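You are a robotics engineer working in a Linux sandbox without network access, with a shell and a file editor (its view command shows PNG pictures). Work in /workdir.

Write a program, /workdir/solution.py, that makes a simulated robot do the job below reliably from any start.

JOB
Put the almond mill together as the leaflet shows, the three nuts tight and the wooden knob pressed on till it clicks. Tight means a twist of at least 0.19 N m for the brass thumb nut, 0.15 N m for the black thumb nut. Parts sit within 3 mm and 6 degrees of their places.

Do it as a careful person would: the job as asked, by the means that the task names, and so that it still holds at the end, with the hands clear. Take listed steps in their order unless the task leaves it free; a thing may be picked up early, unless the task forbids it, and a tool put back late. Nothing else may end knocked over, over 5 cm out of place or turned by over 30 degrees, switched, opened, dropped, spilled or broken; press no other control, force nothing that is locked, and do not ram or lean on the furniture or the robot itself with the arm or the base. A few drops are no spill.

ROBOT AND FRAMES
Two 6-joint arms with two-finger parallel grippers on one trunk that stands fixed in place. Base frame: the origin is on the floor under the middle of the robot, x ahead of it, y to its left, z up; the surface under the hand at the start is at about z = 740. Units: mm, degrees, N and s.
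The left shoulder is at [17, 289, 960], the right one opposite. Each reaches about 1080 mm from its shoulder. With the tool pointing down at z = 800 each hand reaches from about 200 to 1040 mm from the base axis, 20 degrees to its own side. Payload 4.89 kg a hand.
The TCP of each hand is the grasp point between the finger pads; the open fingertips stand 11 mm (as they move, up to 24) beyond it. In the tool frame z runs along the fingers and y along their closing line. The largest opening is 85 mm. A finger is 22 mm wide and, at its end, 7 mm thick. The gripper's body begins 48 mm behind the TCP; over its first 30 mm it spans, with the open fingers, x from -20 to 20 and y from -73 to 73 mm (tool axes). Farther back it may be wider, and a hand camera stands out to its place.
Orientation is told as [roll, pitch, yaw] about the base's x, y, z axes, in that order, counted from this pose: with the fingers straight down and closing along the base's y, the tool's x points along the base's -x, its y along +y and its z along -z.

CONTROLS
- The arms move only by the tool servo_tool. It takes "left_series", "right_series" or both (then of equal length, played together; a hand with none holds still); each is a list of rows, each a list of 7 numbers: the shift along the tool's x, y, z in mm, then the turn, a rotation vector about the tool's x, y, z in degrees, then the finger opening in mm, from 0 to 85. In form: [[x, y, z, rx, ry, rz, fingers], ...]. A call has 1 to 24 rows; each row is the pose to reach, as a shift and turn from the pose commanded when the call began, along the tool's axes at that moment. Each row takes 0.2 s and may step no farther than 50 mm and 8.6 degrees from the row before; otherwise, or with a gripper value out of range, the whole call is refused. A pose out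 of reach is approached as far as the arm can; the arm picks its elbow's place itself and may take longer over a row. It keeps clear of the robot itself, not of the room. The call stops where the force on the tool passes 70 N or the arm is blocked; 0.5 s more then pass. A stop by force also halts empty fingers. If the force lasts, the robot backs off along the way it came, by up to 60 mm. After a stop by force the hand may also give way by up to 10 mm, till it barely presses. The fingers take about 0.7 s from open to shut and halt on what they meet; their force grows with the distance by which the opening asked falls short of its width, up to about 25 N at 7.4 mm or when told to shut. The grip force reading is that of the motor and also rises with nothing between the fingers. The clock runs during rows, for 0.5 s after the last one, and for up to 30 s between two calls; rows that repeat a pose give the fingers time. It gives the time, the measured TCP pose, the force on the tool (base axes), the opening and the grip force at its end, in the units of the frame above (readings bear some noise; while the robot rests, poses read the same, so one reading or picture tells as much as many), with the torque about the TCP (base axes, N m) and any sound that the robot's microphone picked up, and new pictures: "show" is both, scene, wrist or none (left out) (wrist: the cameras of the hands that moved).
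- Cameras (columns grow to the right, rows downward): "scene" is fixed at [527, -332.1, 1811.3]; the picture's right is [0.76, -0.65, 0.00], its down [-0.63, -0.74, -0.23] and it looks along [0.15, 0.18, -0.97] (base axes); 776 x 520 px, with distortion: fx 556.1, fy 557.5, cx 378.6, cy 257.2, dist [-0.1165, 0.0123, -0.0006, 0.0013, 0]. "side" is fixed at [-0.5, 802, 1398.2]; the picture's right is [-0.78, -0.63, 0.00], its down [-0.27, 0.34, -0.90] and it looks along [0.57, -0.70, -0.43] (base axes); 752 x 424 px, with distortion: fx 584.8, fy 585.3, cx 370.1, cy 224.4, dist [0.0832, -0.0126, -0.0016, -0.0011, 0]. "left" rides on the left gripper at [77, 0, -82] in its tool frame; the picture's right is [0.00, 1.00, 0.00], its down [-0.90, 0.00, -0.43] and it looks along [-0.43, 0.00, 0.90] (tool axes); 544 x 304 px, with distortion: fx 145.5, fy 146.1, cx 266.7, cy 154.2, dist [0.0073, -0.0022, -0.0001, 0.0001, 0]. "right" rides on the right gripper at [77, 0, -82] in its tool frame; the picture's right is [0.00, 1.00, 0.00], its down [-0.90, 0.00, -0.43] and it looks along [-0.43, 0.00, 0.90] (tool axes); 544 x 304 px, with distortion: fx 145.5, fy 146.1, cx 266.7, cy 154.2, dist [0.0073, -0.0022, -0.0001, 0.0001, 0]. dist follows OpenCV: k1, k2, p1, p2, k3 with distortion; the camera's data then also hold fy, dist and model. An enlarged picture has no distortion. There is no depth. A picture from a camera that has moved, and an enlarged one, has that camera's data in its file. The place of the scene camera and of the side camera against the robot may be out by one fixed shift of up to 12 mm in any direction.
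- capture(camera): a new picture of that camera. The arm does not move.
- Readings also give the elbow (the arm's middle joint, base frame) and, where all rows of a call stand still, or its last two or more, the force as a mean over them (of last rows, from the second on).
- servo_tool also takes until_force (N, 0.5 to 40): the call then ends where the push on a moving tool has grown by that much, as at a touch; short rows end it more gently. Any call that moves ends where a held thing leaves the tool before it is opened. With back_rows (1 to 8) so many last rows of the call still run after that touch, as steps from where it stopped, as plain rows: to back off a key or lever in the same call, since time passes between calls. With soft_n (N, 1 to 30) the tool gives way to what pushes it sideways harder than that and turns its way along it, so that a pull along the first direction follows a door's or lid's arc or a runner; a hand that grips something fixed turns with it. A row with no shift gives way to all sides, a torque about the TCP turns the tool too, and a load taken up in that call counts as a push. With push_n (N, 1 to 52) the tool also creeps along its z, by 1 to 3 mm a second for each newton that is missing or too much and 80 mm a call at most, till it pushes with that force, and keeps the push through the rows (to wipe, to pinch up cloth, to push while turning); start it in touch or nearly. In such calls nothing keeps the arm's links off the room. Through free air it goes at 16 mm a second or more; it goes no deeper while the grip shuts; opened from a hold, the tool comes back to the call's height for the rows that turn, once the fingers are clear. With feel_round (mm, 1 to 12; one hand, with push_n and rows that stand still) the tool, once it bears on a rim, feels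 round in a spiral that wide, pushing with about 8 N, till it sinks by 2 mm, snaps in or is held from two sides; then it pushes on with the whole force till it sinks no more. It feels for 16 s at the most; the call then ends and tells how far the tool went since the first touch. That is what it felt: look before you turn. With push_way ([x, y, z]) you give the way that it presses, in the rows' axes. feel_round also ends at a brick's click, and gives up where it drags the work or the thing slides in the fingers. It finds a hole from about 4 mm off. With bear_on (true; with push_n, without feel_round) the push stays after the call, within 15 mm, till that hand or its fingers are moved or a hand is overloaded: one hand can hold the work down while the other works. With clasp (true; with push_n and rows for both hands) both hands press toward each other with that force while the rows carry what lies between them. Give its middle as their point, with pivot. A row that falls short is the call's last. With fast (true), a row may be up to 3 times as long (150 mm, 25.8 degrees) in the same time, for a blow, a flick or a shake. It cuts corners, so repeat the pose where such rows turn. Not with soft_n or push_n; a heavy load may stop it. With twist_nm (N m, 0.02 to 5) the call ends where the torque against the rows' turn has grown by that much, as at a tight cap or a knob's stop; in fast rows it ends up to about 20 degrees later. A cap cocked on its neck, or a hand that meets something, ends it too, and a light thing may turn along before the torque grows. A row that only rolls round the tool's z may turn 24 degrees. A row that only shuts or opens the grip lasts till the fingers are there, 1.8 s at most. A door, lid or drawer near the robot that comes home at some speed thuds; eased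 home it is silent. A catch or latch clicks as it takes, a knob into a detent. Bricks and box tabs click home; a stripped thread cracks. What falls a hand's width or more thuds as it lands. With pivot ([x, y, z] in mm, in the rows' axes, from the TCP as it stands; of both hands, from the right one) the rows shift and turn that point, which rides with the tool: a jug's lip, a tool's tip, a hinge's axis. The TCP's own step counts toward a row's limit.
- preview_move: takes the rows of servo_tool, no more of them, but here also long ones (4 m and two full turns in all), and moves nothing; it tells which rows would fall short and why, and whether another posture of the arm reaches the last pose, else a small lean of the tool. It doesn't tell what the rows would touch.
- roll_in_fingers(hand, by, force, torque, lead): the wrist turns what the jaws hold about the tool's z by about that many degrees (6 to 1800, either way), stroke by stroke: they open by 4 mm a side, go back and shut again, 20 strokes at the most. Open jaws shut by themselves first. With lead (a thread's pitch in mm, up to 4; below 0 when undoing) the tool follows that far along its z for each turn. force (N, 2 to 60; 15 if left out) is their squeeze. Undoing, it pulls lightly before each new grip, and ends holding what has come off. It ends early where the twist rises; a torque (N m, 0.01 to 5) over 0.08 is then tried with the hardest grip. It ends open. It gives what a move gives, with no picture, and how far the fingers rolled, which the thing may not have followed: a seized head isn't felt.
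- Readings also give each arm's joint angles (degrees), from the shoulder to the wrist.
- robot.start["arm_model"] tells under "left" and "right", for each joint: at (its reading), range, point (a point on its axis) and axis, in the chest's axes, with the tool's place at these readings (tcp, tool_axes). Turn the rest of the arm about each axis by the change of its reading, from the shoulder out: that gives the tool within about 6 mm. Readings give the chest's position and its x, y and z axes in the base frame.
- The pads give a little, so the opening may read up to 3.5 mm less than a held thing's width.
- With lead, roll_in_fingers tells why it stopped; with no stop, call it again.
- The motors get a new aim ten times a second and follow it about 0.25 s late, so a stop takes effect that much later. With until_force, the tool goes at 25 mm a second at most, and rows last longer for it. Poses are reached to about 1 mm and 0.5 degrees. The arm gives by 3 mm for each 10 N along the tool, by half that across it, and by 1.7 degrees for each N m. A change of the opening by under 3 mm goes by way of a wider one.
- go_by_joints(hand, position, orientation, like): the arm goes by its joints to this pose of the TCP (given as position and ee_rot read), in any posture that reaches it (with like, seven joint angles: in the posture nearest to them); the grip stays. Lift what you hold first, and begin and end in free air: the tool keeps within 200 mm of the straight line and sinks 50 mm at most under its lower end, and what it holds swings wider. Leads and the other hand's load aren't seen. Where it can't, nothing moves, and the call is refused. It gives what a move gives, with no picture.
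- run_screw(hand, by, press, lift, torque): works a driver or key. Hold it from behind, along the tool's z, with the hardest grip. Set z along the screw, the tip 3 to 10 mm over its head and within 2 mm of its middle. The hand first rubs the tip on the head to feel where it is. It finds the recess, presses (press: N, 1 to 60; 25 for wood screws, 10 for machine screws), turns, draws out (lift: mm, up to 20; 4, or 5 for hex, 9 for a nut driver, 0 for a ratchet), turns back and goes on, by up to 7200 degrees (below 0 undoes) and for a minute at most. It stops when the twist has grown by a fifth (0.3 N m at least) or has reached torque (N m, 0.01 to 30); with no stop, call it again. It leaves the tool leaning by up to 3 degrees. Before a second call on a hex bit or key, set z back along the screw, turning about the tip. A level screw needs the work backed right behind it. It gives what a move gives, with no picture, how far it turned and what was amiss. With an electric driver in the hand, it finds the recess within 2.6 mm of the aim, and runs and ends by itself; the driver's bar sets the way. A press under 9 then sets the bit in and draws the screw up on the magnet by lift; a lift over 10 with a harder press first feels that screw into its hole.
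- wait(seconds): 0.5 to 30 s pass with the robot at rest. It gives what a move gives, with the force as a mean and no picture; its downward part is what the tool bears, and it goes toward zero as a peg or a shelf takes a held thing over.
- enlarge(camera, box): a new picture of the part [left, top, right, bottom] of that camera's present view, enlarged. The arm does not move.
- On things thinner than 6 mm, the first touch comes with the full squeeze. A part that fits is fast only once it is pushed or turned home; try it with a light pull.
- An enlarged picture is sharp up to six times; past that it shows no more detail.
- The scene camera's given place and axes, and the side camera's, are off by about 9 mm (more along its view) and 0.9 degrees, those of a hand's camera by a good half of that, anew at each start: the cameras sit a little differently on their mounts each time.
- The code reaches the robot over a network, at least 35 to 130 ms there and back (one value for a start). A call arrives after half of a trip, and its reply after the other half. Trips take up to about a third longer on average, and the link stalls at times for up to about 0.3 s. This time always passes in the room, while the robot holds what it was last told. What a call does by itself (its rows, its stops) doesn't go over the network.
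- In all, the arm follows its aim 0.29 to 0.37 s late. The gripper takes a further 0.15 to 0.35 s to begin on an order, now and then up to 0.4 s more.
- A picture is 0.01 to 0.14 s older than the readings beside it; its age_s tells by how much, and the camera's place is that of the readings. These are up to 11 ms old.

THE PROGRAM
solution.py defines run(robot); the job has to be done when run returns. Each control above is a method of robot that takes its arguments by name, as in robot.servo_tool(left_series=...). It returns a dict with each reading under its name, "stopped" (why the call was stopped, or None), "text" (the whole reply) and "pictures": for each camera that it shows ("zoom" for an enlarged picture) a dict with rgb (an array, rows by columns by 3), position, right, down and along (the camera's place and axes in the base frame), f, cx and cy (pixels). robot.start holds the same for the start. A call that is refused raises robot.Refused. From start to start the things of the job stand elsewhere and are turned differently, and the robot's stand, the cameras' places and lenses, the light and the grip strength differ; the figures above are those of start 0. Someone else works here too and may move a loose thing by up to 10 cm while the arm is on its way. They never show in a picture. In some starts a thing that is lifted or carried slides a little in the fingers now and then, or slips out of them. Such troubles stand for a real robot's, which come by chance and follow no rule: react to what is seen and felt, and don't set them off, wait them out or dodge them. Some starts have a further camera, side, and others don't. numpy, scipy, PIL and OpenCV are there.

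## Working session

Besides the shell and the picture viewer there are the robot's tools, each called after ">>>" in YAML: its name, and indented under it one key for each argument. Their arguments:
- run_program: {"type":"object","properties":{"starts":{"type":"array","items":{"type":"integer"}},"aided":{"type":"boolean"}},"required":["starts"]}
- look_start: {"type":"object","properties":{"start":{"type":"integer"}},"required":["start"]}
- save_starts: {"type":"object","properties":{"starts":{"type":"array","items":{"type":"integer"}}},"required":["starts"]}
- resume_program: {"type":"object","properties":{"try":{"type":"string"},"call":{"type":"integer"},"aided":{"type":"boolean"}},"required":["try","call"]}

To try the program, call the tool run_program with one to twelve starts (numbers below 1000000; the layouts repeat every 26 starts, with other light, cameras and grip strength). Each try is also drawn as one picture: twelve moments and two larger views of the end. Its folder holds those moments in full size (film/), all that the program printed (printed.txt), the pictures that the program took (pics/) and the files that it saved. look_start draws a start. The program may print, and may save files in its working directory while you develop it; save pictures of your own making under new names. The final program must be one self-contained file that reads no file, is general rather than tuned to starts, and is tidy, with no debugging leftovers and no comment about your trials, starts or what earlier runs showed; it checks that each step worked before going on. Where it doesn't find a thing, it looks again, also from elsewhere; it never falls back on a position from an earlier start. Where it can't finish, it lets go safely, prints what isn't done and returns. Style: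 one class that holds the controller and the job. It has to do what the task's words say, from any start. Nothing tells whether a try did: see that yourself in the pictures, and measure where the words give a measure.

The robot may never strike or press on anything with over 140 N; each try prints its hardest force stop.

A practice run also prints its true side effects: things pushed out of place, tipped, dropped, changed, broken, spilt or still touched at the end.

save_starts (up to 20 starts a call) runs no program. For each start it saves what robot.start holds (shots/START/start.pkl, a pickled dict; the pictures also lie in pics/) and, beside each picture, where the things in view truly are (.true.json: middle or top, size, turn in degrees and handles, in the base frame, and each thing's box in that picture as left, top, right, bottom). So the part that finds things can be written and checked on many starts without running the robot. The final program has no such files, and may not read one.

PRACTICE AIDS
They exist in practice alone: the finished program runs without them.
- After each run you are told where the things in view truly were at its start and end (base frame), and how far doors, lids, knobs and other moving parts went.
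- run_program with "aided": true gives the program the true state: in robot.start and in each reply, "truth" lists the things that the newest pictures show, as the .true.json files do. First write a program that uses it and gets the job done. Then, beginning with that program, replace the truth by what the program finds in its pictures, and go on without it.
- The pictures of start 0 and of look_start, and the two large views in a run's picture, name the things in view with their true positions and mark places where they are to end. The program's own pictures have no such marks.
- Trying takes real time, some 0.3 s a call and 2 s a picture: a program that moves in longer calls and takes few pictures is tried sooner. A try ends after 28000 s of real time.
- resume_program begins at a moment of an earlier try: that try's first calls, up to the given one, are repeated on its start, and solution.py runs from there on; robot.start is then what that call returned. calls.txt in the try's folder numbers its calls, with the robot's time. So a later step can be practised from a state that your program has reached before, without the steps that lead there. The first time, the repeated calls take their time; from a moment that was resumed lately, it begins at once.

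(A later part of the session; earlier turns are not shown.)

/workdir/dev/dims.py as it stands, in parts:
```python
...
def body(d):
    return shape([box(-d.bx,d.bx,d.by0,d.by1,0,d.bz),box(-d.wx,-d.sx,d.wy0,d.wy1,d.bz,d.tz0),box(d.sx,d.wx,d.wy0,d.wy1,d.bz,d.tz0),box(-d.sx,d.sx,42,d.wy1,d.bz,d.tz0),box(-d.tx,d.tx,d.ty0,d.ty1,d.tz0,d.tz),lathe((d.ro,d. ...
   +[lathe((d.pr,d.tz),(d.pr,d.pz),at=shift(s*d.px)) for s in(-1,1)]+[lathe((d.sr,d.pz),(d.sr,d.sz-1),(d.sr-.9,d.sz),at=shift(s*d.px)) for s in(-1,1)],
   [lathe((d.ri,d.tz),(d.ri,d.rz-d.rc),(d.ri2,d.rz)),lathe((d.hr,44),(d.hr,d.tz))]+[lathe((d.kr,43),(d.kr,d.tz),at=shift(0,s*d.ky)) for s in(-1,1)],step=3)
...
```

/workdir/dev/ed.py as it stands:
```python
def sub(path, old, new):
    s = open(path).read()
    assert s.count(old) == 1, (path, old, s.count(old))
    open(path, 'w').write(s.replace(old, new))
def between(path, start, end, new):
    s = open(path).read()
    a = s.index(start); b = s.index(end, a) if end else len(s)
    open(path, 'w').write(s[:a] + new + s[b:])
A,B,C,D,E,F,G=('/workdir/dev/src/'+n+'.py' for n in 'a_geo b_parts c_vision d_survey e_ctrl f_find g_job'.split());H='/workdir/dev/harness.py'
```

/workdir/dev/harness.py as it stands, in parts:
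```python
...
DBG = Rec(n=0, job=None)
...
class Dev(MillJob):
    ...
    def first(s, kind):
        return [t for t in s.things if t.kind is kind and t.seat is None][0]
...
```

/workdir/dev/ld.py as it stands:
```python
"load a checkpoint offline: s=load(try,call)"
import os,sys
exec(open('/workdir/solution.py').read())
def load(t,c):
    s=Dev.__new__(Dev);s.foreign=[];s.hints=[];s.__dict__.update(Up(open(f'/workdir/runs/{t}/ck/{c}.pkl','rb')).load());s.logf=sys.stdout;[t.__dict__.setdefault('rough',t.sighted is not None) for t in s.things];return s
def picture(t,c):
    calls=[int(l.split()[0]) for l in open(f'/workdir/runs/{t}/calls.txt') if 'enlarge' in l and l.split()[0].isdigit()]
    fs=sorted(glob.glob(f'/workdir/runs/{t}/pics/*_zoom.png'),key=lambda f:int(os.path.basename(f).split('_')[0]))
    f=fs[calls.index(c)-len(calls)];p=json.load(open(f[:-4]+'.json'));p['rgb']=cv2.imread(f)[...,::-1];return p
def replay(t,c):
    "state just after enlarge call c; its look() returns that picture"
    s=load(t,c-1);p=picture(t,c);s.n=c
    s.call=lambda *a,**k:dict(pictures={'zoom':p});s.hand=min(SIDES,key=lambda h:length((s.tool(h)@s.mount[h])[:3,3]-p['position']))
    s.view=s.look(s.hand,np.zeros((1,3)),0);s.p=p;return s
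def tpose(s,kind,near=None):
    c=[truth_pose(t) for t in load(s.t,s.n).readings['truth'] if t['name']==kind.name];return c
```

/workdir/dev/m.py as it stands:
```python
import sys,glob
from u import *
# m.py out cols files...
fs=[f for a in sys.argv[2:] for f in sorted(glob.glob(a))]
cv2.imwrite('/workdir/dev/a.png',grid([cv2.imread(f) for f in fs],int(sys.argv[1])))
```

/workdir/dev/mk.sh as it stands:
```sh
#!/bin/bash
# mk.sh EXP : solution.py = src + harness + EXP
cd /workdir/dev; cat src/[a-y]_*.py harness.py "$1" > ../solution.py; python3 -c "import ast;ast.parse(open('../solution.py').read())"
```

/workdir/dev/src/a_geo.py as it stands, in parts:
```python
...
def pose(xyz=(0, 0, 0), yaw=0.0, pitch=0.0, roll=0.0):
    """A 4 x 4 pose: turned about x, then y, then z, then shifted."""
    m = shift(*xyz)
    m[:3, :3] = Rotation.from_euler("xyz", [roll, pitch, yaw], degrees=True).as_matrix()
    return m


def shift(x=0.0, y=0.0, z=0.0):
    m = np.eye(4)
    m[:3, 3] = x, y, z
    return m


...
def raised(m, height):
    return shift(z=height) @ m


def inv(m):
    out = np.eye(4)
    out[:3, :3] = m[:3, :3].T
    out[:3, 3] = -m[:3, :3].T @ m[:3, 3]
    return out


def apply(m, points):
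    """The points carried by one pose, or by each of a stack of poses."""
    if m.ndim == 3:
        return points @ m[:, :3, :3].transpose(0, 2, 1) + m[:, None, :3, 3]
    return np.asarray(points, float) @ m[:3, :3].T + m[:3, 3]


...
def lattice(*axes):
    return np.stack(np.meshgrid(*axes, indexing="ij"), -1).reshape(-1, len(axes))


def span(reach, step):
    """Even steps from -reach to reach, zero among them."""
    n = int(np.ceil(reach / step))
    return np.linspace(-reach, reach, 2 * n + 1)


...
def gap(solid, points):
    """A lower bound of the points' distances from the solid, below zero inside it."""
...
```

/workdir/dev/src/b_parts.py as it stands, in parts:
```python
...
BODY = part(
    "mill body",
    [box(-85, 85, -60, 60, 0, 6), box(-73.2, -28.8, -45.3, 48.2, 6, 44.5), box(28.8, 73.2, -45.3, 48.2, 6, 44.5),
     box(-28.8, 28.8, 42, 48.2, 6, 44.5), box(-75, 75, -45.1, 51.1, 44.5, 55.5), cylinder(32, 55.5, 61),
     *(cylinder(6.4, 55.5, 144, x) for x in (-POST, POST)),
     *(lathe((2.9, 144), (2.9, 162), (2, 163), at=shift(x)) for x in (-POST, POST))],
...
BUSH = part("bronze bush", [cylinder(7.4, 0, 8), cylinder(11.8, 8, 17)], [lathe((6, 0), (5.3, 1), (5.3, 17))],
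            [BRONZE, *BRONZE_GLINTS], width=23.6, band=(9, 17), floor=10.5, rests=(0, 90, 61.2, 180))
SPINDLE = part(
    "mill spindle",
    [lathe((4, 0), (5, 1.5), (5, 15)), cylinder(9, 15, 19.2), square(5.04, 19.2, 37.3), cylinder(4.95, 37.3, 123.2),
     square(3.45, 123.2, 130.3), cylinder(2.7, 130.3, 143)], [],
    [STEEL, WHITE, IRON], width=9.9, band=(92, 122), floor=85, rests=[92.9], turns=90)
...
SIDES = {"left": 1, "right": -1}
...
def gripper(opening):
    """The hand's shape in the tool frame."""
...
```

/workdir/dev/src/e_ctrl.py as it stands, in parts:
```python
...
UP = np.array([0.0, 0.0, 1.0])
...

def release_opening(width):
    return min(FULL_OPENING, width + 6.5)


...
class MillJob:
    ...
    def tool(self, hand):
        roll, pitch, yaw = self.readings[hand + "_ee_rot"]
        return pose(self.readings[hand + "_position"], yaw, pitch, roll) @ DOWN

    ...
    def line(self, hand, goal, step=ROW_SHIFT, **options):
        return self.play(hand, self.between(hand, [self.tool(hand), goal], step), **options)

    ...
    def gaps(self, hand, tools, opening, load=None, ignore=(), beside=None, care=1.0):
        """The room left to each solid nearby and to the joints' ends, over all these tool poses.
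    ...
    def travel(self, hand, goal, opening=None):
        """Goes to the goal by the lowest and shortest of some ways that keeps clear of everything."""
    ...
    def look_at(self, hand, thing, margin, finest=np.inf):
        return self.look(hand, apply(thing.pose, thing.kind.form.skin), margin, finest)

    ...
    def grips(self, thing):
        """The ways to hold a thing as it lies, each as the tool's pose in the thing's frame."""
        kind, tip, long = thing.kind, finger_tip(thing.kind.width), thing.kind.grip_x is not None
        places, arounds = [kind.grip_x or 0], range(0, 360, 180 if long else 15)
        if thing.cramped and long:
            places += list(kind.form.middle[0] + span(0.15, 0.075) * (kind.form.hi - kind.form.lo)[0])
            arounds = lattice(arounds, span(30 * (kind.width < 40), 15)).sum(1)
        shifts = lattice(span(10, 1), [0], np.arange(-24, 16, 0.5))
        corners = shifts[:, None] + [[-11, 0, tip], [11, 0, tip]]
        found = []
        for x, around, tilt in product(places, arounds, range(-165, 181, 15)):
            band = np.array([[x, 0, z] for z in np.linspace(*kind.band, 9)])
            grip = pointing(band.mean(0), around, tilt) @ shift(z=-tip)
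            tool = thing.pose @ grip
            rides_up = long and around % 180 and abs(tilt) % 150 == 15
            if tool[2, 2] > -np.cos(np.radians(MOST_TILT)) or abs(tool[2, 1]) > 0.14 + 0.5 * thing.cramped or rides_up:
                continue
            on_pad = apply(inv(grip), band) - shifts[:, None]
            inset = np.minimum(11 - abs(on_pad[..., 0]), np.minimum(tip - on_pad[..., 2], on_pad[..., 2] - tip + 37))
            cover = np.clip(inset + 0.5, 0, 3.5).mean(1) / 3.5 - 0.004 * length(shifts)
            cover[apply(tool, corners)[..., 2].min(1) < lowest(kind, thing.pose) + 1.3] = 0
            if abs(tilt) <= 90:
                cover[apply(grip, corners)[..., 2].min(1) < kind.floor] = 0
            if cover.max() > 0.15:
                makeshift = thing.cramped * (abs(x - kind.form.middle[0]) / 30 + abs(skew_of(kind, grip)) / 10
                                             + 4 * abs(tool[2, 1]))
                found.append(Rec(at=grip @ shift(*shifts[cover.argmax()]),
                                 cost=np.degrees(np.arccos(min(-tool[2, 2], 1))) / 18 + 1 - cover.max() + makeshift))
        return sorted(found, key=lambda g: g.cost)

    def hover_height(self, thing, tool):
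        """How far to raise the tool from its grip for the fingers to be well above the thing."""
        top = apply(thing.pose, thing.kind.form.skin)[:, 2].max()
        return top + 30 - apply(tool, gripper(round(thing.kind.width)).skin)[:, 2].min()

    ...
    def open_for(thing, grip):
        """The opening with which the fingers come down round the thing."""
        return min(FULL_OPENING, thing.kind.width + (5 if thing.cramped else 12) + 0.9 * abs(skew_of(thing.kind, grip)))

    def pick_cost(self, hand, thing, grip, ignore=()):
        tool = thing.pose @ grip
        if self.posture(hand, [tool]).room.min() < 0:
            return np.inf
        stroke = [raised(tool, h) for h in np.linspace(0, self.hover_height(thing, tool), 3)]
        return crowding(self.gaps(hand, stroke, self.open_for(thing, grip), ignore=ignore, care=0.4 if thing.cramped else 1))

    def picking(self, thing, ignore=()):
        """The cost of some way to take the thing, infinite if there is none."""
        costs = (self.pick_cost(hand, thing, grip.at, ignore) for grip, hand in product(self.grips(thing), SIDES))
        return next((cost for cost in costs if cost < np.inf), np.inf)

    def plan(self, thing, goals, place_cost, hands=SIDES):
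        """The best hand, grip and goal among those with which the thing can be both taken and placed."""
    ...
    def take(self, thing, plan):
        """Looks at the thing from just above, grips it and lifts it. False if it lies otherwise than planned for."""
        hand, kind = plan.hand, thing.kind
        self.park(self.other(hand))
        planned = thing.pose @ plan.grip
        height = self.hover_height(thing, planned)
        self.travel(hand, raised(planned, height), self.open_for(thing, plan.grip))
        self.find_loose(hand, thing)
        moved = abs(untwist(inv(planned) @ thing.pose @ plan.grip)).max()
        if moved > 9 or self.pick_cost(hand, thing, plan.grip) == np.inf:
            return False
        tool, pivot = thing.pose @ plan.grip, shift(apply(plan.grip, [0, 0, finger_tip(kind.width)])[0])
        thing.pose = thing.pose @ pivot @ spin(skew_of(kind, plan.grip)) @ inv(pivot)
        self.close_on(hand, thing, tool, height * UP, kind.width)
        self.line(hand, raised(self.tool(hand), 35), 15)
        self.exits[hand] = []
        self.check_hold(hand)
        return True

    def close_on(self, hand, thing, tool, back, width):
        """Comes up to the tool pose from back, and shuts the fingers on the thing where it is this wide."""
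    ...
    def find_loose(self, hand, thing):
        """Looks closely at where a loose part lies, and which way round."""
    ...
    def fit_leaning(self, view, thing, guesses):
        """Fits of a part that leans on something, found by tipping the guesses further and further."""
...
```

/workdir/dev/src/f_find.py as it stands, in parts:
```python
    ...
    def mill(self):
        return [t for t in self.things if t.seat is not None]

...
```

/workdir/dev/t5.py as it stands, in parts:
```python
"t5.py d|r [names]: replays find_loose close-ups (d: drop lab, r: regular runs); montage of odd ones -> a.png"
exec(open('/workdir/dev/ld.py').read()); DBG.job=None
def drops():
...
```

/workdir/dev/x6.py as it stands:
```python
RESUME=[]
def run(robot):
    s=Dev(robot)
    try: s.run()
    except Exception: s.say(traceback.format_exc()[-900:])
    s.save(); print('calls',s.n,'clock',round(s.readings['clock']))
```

>>> resume_program:
  try: "025_start63"
  call: 188
  aided: true

```text
start 63: the program ran to its end; ended at 427 s after 44 calls; force stops 0; side effects: none; picture: runs/027_start63/film.png
truly, at the start (base frame, mm): mill body middle [805.0, -120.0, 821.0], turned -90.0 degrees; flour drawer middle [693.0, 61.0, 760.0], turned -89.0 degrees; bronze bush middle [944.0, 142.0, 748.0], turned 17.0 degrees; mill spindle middle [869.0, 21.0, 816.0], turned -91.0 degrees; grinding cone middle [771.0, 138.0, 751.0], turned -103.0 degrees; grinding ring middle [704.0, 217.0, 755.0], turned 88.0 degrees; mill hopper middle [652.0, -190.0, 766.0], turned 8.0 degrees; mill bridge middle [851.0, -336.0, 744.0], turned 94.0 degrees; bronze bush middle [827.0, 71.0, 748.0], turned 121.0 degrees; red collar middle [916.0, -135.0, 746.0],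 turned -12.0 degrees; mill crank middle [627.0, -47.0, 752.0], turned 160.0 degrees; brass thumb nut middle [852.0, -475.0, 747.0], turned -173.0 degrees; brass thumb nut middle [1060.0, -478.0, 747.0], turned 23.0 degrees; black thumb nut middle [943.0, 25.0, 749.0], turned 7.0 degrees; wooden knob middle [791.0, -389.0, 759.0], turned -11.0 degrees; parts block middle [870.0, 71.0, 750.0], turned -91.0 degrees
truly, at the end (base frame, mm): mill body middle [805.0, -120.0, 821.0], turned -90.0 degrees; flour drawer middle [788.0, -120.0, 768.0], turned -90.0 degrees; bronze bush middle [944.0, 142.0, 748.0], turned 17.0 degrees; mill spindle middle [827.0, -121.0, 807.0], turned -10.0 degrees; grinding cone middle [771.0, 138.0, 751.0], turned -103.0 degrees; grinding ring middle [704.0, 217.0, 755.0], turned 88.0 degrees; mill hopper middle [532.0, -151.0, 766.0], turned 7.0 degrees; mill bridge middle [851.0, -336.0, 744.0], turned 94.0 degrees; bronze bush middle [806.0, -120.0, 796.0], turned 140.0 degrees; red collar middle [916.0, -135.0, 746.0], turned -12.0 degrees; mill crank middle [627.0, -47.0, 752.0], turned 160.0 degrees; brass thumb nut middle [852.0, -475.0, 747.0], turned -173.0 degrees; brass thumb nut middle [1060.0, -478.0, 747.0], turned 23.0 degrees; black thumb nut middle [943.0, 25.0, 749.0], turned 7.0 degrees; wooden knob middle [791.0, -389.0, 759.0], turned -11.0 degrees; parts block middle [870.0, 73.0, 750.0], turned -91.0 degrees
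survey ['mill spindle'] []
  left on mill mill spindle [-0.52  2.19 -0.   -0.5  -0.18 14.71] 0.44 265 1.0625
Trouble with the spindle: no way to move the mill spindle
  at 202 <lambda>/stack/lower_onto/bring/fetch/free_up/set_aside
survey ['mill spindle'] []
  left on mill mill spindle [-0.02 -0.07 -0.   -0.08 -0.38 45.38] 0.42 268 1.01
Trouble with the spindle: the mill spindle is not where it was
  at 217 <lambda>/stack/lower_onto/bring/fetch/free_up/inspect/find_loose
survey ['mill spindle'] []
  left on mill mill spindle [-1.75 -0.29 -0.01  0.51 -0.12 59.78] 0.4 263 0.97
Trouble with the spindle: no way to move the mill spindle
  at 232 <lambda>/stack/lower_onto/bring/fetch/free_up/set_aside
calls 232 clock 427
```

```bash
cd /workdir/dev; grep -v "chart_bench" ../runs/026_start61/log.txt | head -24 | cut -c1-260; ls ../runs/026_start61/fit | head -20; echo; grep -v "chart_bench" ../runs/027_start63/log.txt | head -50 | cut -c1-220; ls ../runs/027_start63/fit | tr '\n' ' '
```

```text
survey [] []
55 t143 fit_drawer/slide_drawer_in/fetch/free_up/inspect/travel   L [522.9, 72.6, 870.3] [0.5, 0.5, 0.3] F[-0.1, -0.9, 0.9] T[0.03, 0.02, 0.01] w85.4  
56 t143 drawer/slide_drawer_in/fetch/free_up/inspect/find_loose/look enlarge    
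  fit 56.1 find_loose/fit_on_level sup 0.54 n 467 [ 0.18  0.26 -0.01  0.35] -> [548.92  76.88 740.16] -164.0
  fit 56.2 find_loose/fit_on_level sup 0.55 n 467 [ 0.21 -0.67 -0.01 -0.33] -> [548.86  76.68 740.16] -164.8
  fit 56.3 find_loose/fit_on_level sup 0.46 n 416 [-0.18  0.18  0.    0.2 ] -> [467.55  56.07 740.17] 15.0
  fit 56.4 find_loose/fit_on_level sup 0.49 n 506 [ 0.03  0.19 -0.    0.13] -> [546.23  75.61 740.16] -161.6
  fit 56.5 find_loose/fit_on_level sup 0.32 n 256 [-0.07  0.39 -0.01  0.64] -> [512.75  47.74 823.46] 169.1
  fit 56.6 find_loose/fit_on_level sup 0.56 n 174 [-0.44  0.13  0.    0.83] -> [496.17  47.61 823.47] 104.1
  fit 56.7 find_loose/fit_on_level sup 0.50 n 178 [ 0.03 -0.07 -0.   -0.63] -> [498.74  48.55 823.46] 107.2
  fit 56.8 find_loose/fit_on_level sup 0.69 n 199 [ 0.31 -0.31  0.   -0.33] -> [542.62  74.24 780.04] -164.9
  fit 56.9 find_loose/fit_on_level sup 0.59 n 200 [-0.69 -0.03 -0.    0.57] -> [472.83  55.91 780.04] 14.1
  fit 56.10 find_loose/fit_on_level sup 0.52 n 263 [-0.12 -0.18 -0.   -0.51] -> [542.58  74.21 780.04] -159.9
  fit 56.11 find_loose/fit_leaning sup 0.88 n 501 [ 0.54 -1.13  0.2  -2.04 -0.   -1.06] -> [550.18  67.27 749.56] -166.2
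  fit 56.12 find_loose/fit_leaning sup 0.70 n 492 [-0.1  -0.62  0.11 -2.01  1.18 -0.38] -> [549.82  69.3  748.81] -164.8
  fit 56.13 find_loose/fit_leaning sup 0.74 n 487 [ 0.08 -0.98 -0.05 -0.6  -0.46 -0.14] -> [550.4   68.26 748.49] -164.6
  fit 56.14 find_loose/fit_leaning sup 0.77 n 502 [ 0.09 -0.9  -1.28 -1.85  1.39 -0.83] -> [549.77  67.52 750.66] -165.9
  fit 56.15 find_loose/fit_leaning sup 0.88 n 491 [ 1.8   0.9  -1.15  1.26 -1.35  0.74] -> [549.95  67.23 749.85] -166.3
57 t176 t_drawer/slide_drawer_in/fetch/free_up/set_aside/take/travel   L [523.5, 69.5, 858.3] [14.7, -8.0, -139.5] F[0.0, -0.1, 0.1] T[0.01, -0.04, -0.04] w60.5  
58 t178 t_drawer/slide_drawer_in/fetch/free_up/set_aside/take/travel   L [520.4, 70.4, 858.6] [20.4, -0.4, -166.3] F[-0.8, -0.9, 0.7] T[0.01, -0.03, 0.01] w60.5  
59 t178 slide_drawer_in/fetch/free_up/set_aside/take/find_loose/look enlarge    
  fit 59.1 find_loose/fit_on_level sup 0.76 n 406 [-0.04 -0.04  0.02 -0.38] -> [550.14  67.24 749.58] -166.6
60 t179 drawer/slide_drawer_in/fetch/free_up/set_aside/take/close_on   L [520.5, 69.0, 833.4] [20.0, -0.5, -166.3] F[0.0, -0.3, 0.4] T[0.0, 0.04, 0.01] w60.5  
61 t182 /slide_drawer_in/fetch/free_up/set_aside/take/close_on/touch  {'until_force': 8} L [519.6, 69.8, 802.0] [19.8, -0.5, -166.8] F[0.6, -0.1, -0.5] T[0.01, -0.01, -0.02] w60.5 stopped in row 5 (left hand): the force on the tool changed by as much as was as
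056_1.jpg
056_10.jpg
056_11.jpg
056_12.jpg
056_13.jpg
056_14.jpg
056_15.jpg
056_2.jpg
056_3.jpg
056_4.jpg
056_5.jpg
056_6.jpg
056_7.jpg
056_8.jpg
056_9.jpg
059_1.jpg
076_1.jpg
076_10.jpg
076_11.jpg
076_12.jpg

survey ['mill spindle'] []
198 t338 <lambda>/stack/left_on_mill/look_over/travel   R [779.1, -120.2, 930.0] [-0.1, -19.9, 0.3] F[-0.2, -0.1, 0.4] T[-0.01, 0.0, -0.01] w39.9  
199 t338 <lambda>/stack/left_on_mill/look_over/find_mill/look enlarge    
  fit 199.1 look_over/find_mill sup 0.76 n 1026 [ 0.23  0.26  0.   -0.  ] -> [ 805.34 -120.33  740.08] -89.7
  fit 199.2 look_over/find_mill sup 0.82 n 1026 [ 0.63 -0.31  0.    1.06] -> [ 805.74 -120.1   740.08] -90.0
200 t338 <lambda>/stack/left_on_mill/look enlarge    
  fit 200.1 best/<genexpr> sup 0.40 n 263 [0.15 0.23 0.01 0.16 0.03 0.19] -> [ 804.44 -120.35  789.59] -124.8
  fit 200.2 best/<genexpr> sup 0.44 n 265 [-0.11  0.03 -0.   -0.52 -0.11 -0.02] -> [ 807.21 -121.4   789.58] -110.0
  fit 200.3 best/<genexpr> sup 0.39 n 270 [-0.18 -0.24 -0.02  0.7  -0.13 -0.25] -> [ 805.52 -120.6   789.56] -95.3
  fit 200.4 best/<genexpr> sup 0.42 n 267 [ 0.11  0.    0.   -0.02 -0.14 -0.45] -> [ 804.36 -121.6   789.58] -80.5
  fit 200.5 best/<genexpr> sup 0.37 n 265 [ 0.04  0.02  0.01  0.15 -0.04 -0.2 ] -> [ 804.38 -120.13  789.59] -65.2
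  fit 200.6 best/<genexpr> sup 0.39 n 261 [ 0.16  0.05  0.01  0.73 -0.5   0.28] -> [ 806.58 -120.19  789.59] -49.7
  fit 200.7 best/<genexpr> sup 0.42 n 283 [ 0.13  0.13 -0.02 -0.32 -0.27 -0.07] -> [ 804.37 -121.68  793.93] -125.1
  fit 200.8 best/<genexpr> sup 0.41 n 285 [ 0.07  0.12 -0.04 -0.09 -0.04 -0.35] -> [ 804.43 -121.61  794.54] -110.4
  fit 200.9 best/<genexpr> sup 0.40 n 290 [ 0.08 -0.    0.01 -0.14 -0.01  0.07] -> [ 804.33 -121.57  793.96] -94.9
  fit 200.10 best/<genexpr> sup 0.44 n 287 [ 0.22  0.11  0.03  0.   -0.07 -0.41] -> [ 805.89 -121.7   793.36] -80.4
  fit 200.11 best/<genexpr> sup 0.37 n 284 [-0.03  0.17  0.01 -0.33  0.22 -0.36] -> [ 804.48 -120.    792.08] -65.4
  fit 200.12 best/<genexpr> sup 0.39 n 281 [ 0.23 -0.04  0.04 -0.04 -0.    0.06] -> [ 805.85 -121.7   793.37] -49.9
  fit 200.13 best/<genexpr> sup 0.38 n 300 [-0.13  0.07  0.02  0.47  0.04  0.03] -> [ 806.58 -118.63  805.85] -125.0
  fit 200.14 best/<genexpr> sup 0.36 n 302 [ 0.   -0.    0.01  0.44  0.12  0.3 ] -> [ 807.14 -118.7   805.83] -109.7
  fit 200.15 best/<genexpr> sup 0.34 n 306 [-0.01  0.09  0.01 -0.11  0.15  0.39] -> [ 804.43 -120.1   799.59] -94.6
  fit 200.16 best/<genexpr> sup 0.33 n 305 [-0.11 -0.06 -0.03 -0.01  0.07 -0.4 ] -> [ 804.26 -121.4   799.55] -80.4
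  fit 200.17 best/<genexpr> sup 0.35 n 301 [-0.19 -0.05  0.01  0.23  0.06  0.1 ] -> [ 804.21 -119.95  799.59] -64.9
  fit 200.18 best/<genexpr> sup 0.34 n 299 [-0.05 -0.2  -0.03 -0.37  0.14  0.61] -> [ 804.15 -119.49  805.8 ] -49.4
  fit 200.19 left_on_mill/support_needed sup 0.81 n 48 [-0.07  0.03 -0.   -0.  ] -> [ 805.67 -120.06  740.08] -90.0
  left on mill mill spindle [-0.52  2.19 -0.   -0.5  -0.18 14.71] 0.44 265 1.0625
  fit 200.20 left_on_mill/support_needed sup 0.81 n 48 [-0.07  0.03 -0.   -0.  ] -> [ 805.67 -120.06  740.08] -90.0
201 t343 <lambda>/stack/lower_onto/bring/fetch/free_up/inspect/travel   R [713.3, -113.0, 904.8] [0.1, -0.2, 0.0] F[-0.2, 1.4, 0.7] T[0.01, 0.0, -0.04] w85.4  
202 t343 stack/lower_onto/bring/fetch/free_up/inspect/find_loose/look enlarge    
  fit 202.1 find_loose/fit_on_level sup 0.69 n 213 [-0.38 -0.49 -0.    0.05] -> [840.42 -50.08 806.75] 83.2
  fit 202.2 find_loose/fit_on_level sup 0.42 n 170 [ 0.64  0.04  0.01 -0.23] -> [836.8  -29.71 806.76] 93.8
  fit 202.3 find_loose/fit_on_level sup 0.37 n 228 [-0.85  0.13 -0.01  0.58] -> [845.76 -50.92 806.75] 75.2
  fit 202.4 find_loose/fit_on_level sup 0.48 n 230 [-0.08 -0.08  0.   -0.15] -> [ 807.35 -191.11  806.76] -106.4
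  at 202 <lambda>/stack/lower_onto/bring/fetch/free_up/set_aside
203 t360 withdraw/park/travel   R [272.2, -289.5, 1060.3] [0.1, -0.1, 0.0] F[-1.4, -0.5, -0.1] T[0.01, -0.04, 0.02] w85.4  
survey ['mill spindle'] []
213 t380 <lambda>/stack/left_on_mill/look_over/travel   R [781.5, -122.0, 928.6] [-0.1, -19.9, -0.1] F[0.5, 0.1, 0.3] T[-0.03, 0.01, -0.03] w40.1  
214 t380 <lambda>/stack/left_on_mill/look_over/find_mill/look enlarge    
  fit 214.1 look_over/find_mill sup 0.78 n 1025 [ 0.03  0.11  0.   -0.  ] -> [ 805.77 -119.98  740.08] -90.0
  fit 214.2 look_over/find_mill sup 0.80 n 1025 [ 0.06  0.21  0.   -0.02] -> [ 805.8  -119.88  740.08] -90.0
215 t380 <lambda>/stack/left_on_mill/look enlarge    
  fit 215.1 best/<genexpr> sup 0.41 n 263 [-0.11 -0.29 -0.   -0.34 -0.   -0.22] -> [ 806.99 -118.33  789.57] -125.2
  fit 215.2 best/<genexpr> sup 0.41 n 265 [ 0.07 -0.12 -0.01  0.43  0.34  0.11] -> [ 807.03 -118.61  789.57] -109.9
  fit 215.3 best/<genexpr> sup 0.38 n 269 [-0.07 -0.06 -0.01  0.25 -0.11 -0.21] -> [ 805.71 -121.31  789.57] -95.2
  fit 215.4 best/<genexpr> sup 0.42 n 268 [ 0.04 -0.08 -0.   -0.22 -0.31  0.38] -> [ 805.69 -120.04  789.58] -79.6
  fit 215.5 best/<genexpr> sup 0.40 n 266 [ 0.   -0.02  0.02 -0.29  0.31 -0.06] -> [ 807.15 -118.6   789.6 ] -65.1
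  fit 215.6 best/<genexpr> sup 0.38 n 261 [ 0.08 -0.04  0.02  0.26 -0.46  0.26] -> [ 805.79 -119.37  789.6 ] -49.7
  fit 215.7 best/<genexpr> sup 0.42 n 283 [-0.45 -0.13 -0.01 -0.05  0.37 -0.28] -> [ 804.51 -118.14  792.07] -125.3
  fit 215.8 best/<genexpr> sup 0.44 n 285 [-0.18  0.04  0.05 -0.66 -0.   -0.24] -> [ 805.17 -118.43  790.88] -110.2
  fit 215.9 best/<genexpr> sup 0.35 n 288 [-0.14  0.02 -0.01  0.09  0.22 -0.03] -> [ 804.39 -118.45  792.07] -95.0
199_1.jpg 199_2.jpg 200_1.jpg 200_10.jpg 200_11.jpg 200_12.jpg 200_13.jpg 200_14.jpg 200_15.jpg 200_16.jpg 200_17.jpg 200_18.jpg 200_19.jpg 200_2.jpg 200_20.jpg 200_3.jpg 200_4.jpg 200_5.jpg 200_6.jpg 200_7.jpg 200_8.jpg 200_9.jpg 202_1.jpg 202_2.jpg 202_3.jpg 202_4.jpg 214_1.jpg 214_2.jpg 215_1.jpg 215_10.jpg 215_11.jpg 215_12.jpg 215_13.jpg 215_14.jpg 215_15.jpg 215_16.jpg 215_17.jpg 215_18.jpg 215_19.jpg 215_2.jpg 215_20.jpg 215_3.jpg 215_4.jpg 215_5.jpg 215_6.jpg 215_7.jpg 215_8.jpg 215_9.jpg 217_1.jpg 217_2.jpg 217_3.jpg 217_4.jpg 217_5.jpg 217_6.jpg 217_7.jpg 217_8.jpg 217_9.jpg 229_1.jpg 229_2.jpg 230_1.jpg 230_10.jpg 230_11.jpg 230_12.jpg 230_13.jpg 230_14.jpg 230_15.jpg 230_16.jpg 230_17.jpg 230_18.jpg 230_19.jpg 230_2.jpg 230_20.jpg 230_3.jpg 230_4.jpg 230_5.jpg 230_6.jpg 230_7.jpg 230_8.jpg 230_9.jpg 232_1.jpg 232_2.jpg 232_3.jpg 232_4.jpg 232_5.jpg 232_6.jpg 232_7.jpg 232_8.jpg 232_9.jpg 
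```

```bash
cd /workdir/dev; R=../runs; python3 m.py 3 $R/026_start61/fit/056_11.jpg $R/026_start61/fit/059_1.jpg $R/026_start61/fit/079_1.jpg $R/027_start63/fit/202_1.jpg $R/027_start63/fit/217_1.jpg $R/027_start63/fit/200_2.jpg; grep -A4 "^61 " $R/026_start61/log.txt | cut -c1-400; grep  "fit 217" $R/027_start63/log.txt | cut -c1-200
```

```text
61 t182 /slide_drawer_in/fetch/free_up/set_aside/take/close_on/touch  {'until_force': 8} L [519.6, 69.8, 802.0] [19.8, -0.5, -166.8] F[0.6, -0.1, -0.5] T[0.01, -0.01, -0.02] w60.5 stopped in row 5 (left hand): the force on the tool changed by as much as was asked; the commanded pose now lies on the row's line, as far along as the tool got stopped in row 5 (left hand): the force on the tool changed
62 t182 _drawer_in/fetch/free_up/set_aside/take/close_on/set_fingers   L [519.6, 70.0, 802.1] [19.9, -0.5, -166.8] F[-0.3, -0.2, 0.5] T[0.0, -0.01, -0.01] w60.5  
63 t184 drawer/slide_drawer_in/fetch/free_up/set_aside/take/close_on   L [519.7, 71.7, 858.2] [20.4, -0.5, -166.8] F[-0.2, 1.2, -0.6] T[-0.04, -0.01, 0.01] w60.5  
  at 63 fit_drawer/slide_drawer_in/fetch/free_up/set_aside/take/close_on
64 t188 withdraw/park/travel   L [311.3, 253.0, 1026.1] [-2.6, -2.3, -27.3] F[0.0, 0.3, 0.1] T[0.01, -0.02, 0.01] w60.5  
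  fit 217.1 find_loose/fit_on_level sup 0.46 n 189 [-0.4   0.28 -0.    0.08] -> [841.53 -30.88 806.75] 84.3
  fit 217.2 find_loose/fit_on_level sup 0.45 n 189 [-0.45 -0.02 -0.    0.24] -> [841.56 -30.87 806.75] 84.3
  fit 217.3 find_loose/fit_on_level sup 0.43 n 188 [ 0.32 -0.1   0.   -0.21] -> [837.08 -30.9  806.76] 93.4
  fit 217.4 find_loose/fit_on_level sup 0.34 n 163 [ 0.04 -0.47  0.    0.12] -> [ 806.62 -198.82  806.76] -110.1
  fit 217.5 find_loose/fit_leaning sup 0.49 n 189 [ 0.04  0.08  0.08 -0.05 -0.01 -0.11] -> [833.45 -31.05 813.3 ] 3.8
  fit 217.6 find_loose/fit_leaning sup 0.50 n 192 [-0.55  0.22 -0.33 -0.16 -0.14  0.44] -> [835.4  -30.96 811.52] 5.6
  fit 217.7 find_loose/fit_leaning sup 0.51 n 189 [-0.39  0.16 -0.26 -0.27  0.01  0.09] -> [835.2  -31.   811.84] 4.9
  fit 217.8 find_loose/fit_leaning sup 0.47 n 193 [-0.56  0.22 -0.22 -0.29 -0.05  0.19] -> [836.04 -30.97 811.16] 5.7
  fit 217.9 find_loose/fit_leaning sup 0.48 n 193 [-0.57  0.16 -0.24 -0.45  0.    0.06] -> [835.66 -31.02 811.42] 5.0
```

View /workdir/dev/a.png

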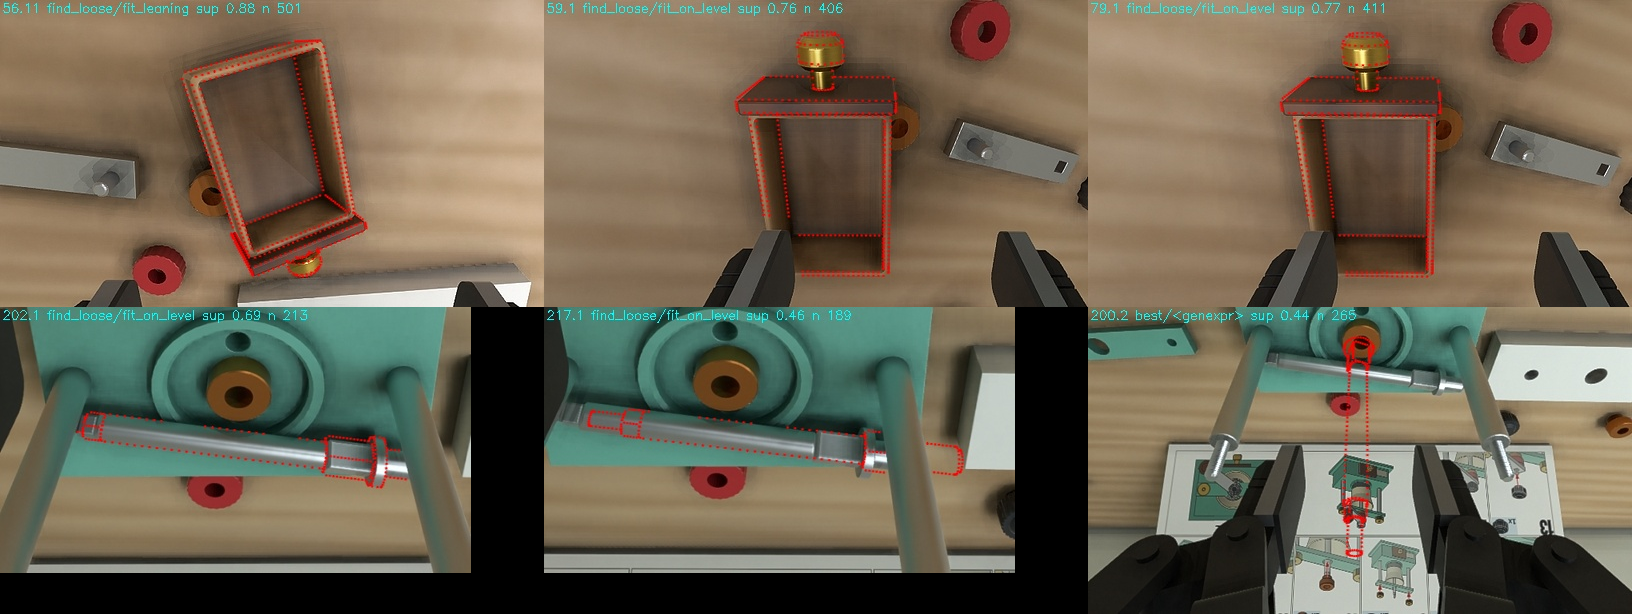

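```bash
cd /workdir/dev; export OMP_NUM_THREADS=1; python3 - <<'E'
from ed import *
sub(E,'''def release_opening(''','''def way_up(tool):
    """The step that raises the tool by 1 mm without shifting it along its closing line."""
    way = UP - tool[2, 1] * tool[:3, 1]
    return way / way[2]


def release_opening(''')
sub(E,"stroke = [raised(tool, h) for h in np.linspace(0, self.hover_height(thing, tool), 3)]","stroke = [shift(*h * way_up(tool)) @ tool for h in np.linspace(0, self.hover_height(thing, tool), 3)]")
sub(E,'''        height = self.hover_height(thing, planned)
        self.travel(hand, raised(planned, height), self.open_for(thing, plan.grip))''','''        back = self.hover_height(thing, planned) * way_up(planned)
        self.travel(hand, shift(*back) @ planned, self.open_for(thing, plan.grip))''')
sub(E,"self.close_on(hand, thing, tool, height * UP, kind.width)","self.close_on(hand, thing, tool, back, kind.width)")
sub(E,'''        places, arounds = [kind.grip_x or 0], range(0, 360, 180 if long else 15)
        if thing.cramped and long:
            places += list(kind.form.middle[0] + span(0.15, 0.075) * (kind.form.hi - kind.form.lo)[0])
            arounds = lattice(arounds, span(30 * (kind.width < 40), 15)).sum(1)
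''','''        places, arounds = [(kind.grip_x or 0, 0)], range(0, 360, 180 if long else 15)
        if thing.cramped and long:
            places += [(kind.form.middle[0] + k * (kind.form.hi - kind.form.lo)[0], 0) for k in span(0.15, 0.075)]
            arounds = lattice(arounds, span(30 * (kind.width < 40), 15)).sum(1)
        if thing.cramped and kind is SPINDLE:
            places += [(0, lower) for lower in (13, 26, 39, 52)]
''')
sub(E,'''        for x, around, tilt in product(places, arounds, range(-165, 181, 15)):
            band = np.array([[x, 0, z] for z in np.linspace(*kind.band, 9)])''','''        for (x, lower), around, tilt in product(places, arounds, range(-165, 181, 15)):
            band = np.array([[x, 0, z - lower] for z in np.linspace(*kind.band, 9)])''')
sub(E,".min(1) < kind.floor] = 0",".min(1) < kind.floor - lower] = 0")
E
./mk.sh x6.py; cat > /tmp/q.py <<'E'
exec(open('/workdir/dev/ld.py').read()); DBG.job=None
s=replay('027_start63',202); th=s.first(SPINDLE); s.find_loose(s.hand,th); print(th.pose)
th.cramped=True; g=s.grips(th); print(len(g), s.picking(th))
for q in g[:400]:
    for h in SIDES:
        c=s.pick_cost(h,th,q.at)
        if c<np.inf: print(h,q.at[:3,3],(th.pose@q.at)[:3,2],round(c,1),round(q.cost,1))
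E
python3 /tmp/q.py | head -20
```

```text
[[  0.01   0.99  -0.12 840.42]
 [  0.05  -0.12  -0.99 -50.08]
 [ -1.     0.    -0.05 806.75]
 [  0.     0.     0.     1.  ]]
372 inf
```

```bash
cd /workdir/dev; export OMP_NUM_THREADS=1; cat >> /tmp/q.py <<'E'
for q in g:
    tool=th.pose@q.at
    if tool[2,2]>-.99: continue
    P=apply(tool,gripper(15).skin); loc=apply(inv(s.body.pose),P)
    print(q.at[:3,3],tool[:3,3]-s.body.pose[:3,3],[round(gap(so,loc).min(),1) for so in BODY.form.solids[4:]],[round(gap(so,apply(inv(t.pose),P)).min(),1) for t in s.mill() if t.kind is BUSH for so in BUSH.form.solids], s.gaps('right',[tool],15,care=.4).min().round(1))
fs=s.fit_leaning(s.look_at(s.hand,th,19,2.6),th,[th.pose]); print([(f.support.round(2),f.pose[:3,2:].T) for f in fs[:3]])
E
python3 /tmp/q.py | tail -n +6 | head -40
```

```text
[-21.8   0.   95. ] [ 23.28 -25.29  83.64] [np.float64(2.9), np.float64(-2.3), np.float64(27.8), np.float64(9.3), np.float64(16.6), np.float64(3.9)] [np.float64(7.6), np.float64(2.7)] -1.3
[-21.8   0.   82. ] [ 24.82 -12.39  84.3 ] [np.float64(3.5), np.float64(-2.0), np.float64(28.4), np.float64(21.9), np.float64(16.8), np.float64(3.7)] [np.float64(4.6), np.float64(-0.3)] -0.7
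[-21.8   0.   69. ] [26.37  0.5  84.95] [np.float64(4.2), np.float64(-1.3), np.float64(29.1), np.float64(23.0), np.float64(16.6), np.float64(4.0)] [np.float64(4.6), np.float64(-0.6)] -1.0
[-21.8   0.   56. ] [27.91 13.39 85.61] [np.float64(4.8), np.float64(-0.7), np.float64(21.0), np.float64(23.6), np.float64(21.4), np.float64(15.0)] [np.float64(5.7), np.float64(1.3)] -0.2
[-21.8   0.  108. ] [ 21.74 -38.18  82.98] [np.float64(2.2), np.float64(-2.2), np.float64(27.9), np.float64(-2.9), np.float64(16.5), np.float64(-0.5)] [np.float64(18.2), np.float64(13.8)] -3.6
[-21.8   0.   95. ] [ 23.28 -25.29  83.64] [np.float64(2.9), np.float64(-2.3), np.float64(29.9), np.float64(9.3), np.float64(34.3), np.float64(12.4)] [np.float64(7.6), np.float64(2.7)] -1.3
[-21.8   0.   80. ] [ 25.06 -10.41  84.4 ] [np.float64(3.6), np.float64(-1.9), np.float64(27.8), np.float64(21.7), np.float64(22.6), np.float64(12.5)] [np.float64(4.4), np.float64(-0.4)] -0.8
[-21.8   0.   67. ] [26.6   2.48 85.06] [np.float64(4.3), np.float64(-1.2), np.float64(27.6), np.float64(21.6), np.float64(16.8), np.float64(3.7)] [np.float64(4.5), np.float64(-0.2)] -0.6
[-21.8   0.   54. ] [28.14 15.37 85.71] [np.float64(4.9), np.float64(-0.6), np.float64(19.0), np.float64(21.5), np.float64(16.6), np.float64(3.6)] [np.float64(6.8), np.float64(2.1)] -0.1
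[-21.8   0.  108. ] [ 21.74 -38.18  82.98] [np.float64(2.2), np.float64(-2.2), np.float64(41.6), np.float64(-2.9), np.float64(46.0), np.float64(-0.5)] [np.float64(18.2), np.float64(13.8)] -3.6
[(np.float64(0.71), array([[ -0.05,  -0.99,  -0.12],
       [830.01, -50.67, 816.72]])), (np.float64(0.7), array([[ -0.05,  -0.99,  -0.12],
       [829.87, -50.71, 816.86]])), (np.float64(0.72), array([[ -0.05,  -0.99,  -0.12],
       [830.26, -50.69, 816.57]]))]
```

```bash
cd /workdir/dev; rm -rf src_v5; cp -r src src_v5; ./mk.sh x6.py
```

```text
(no output)
```

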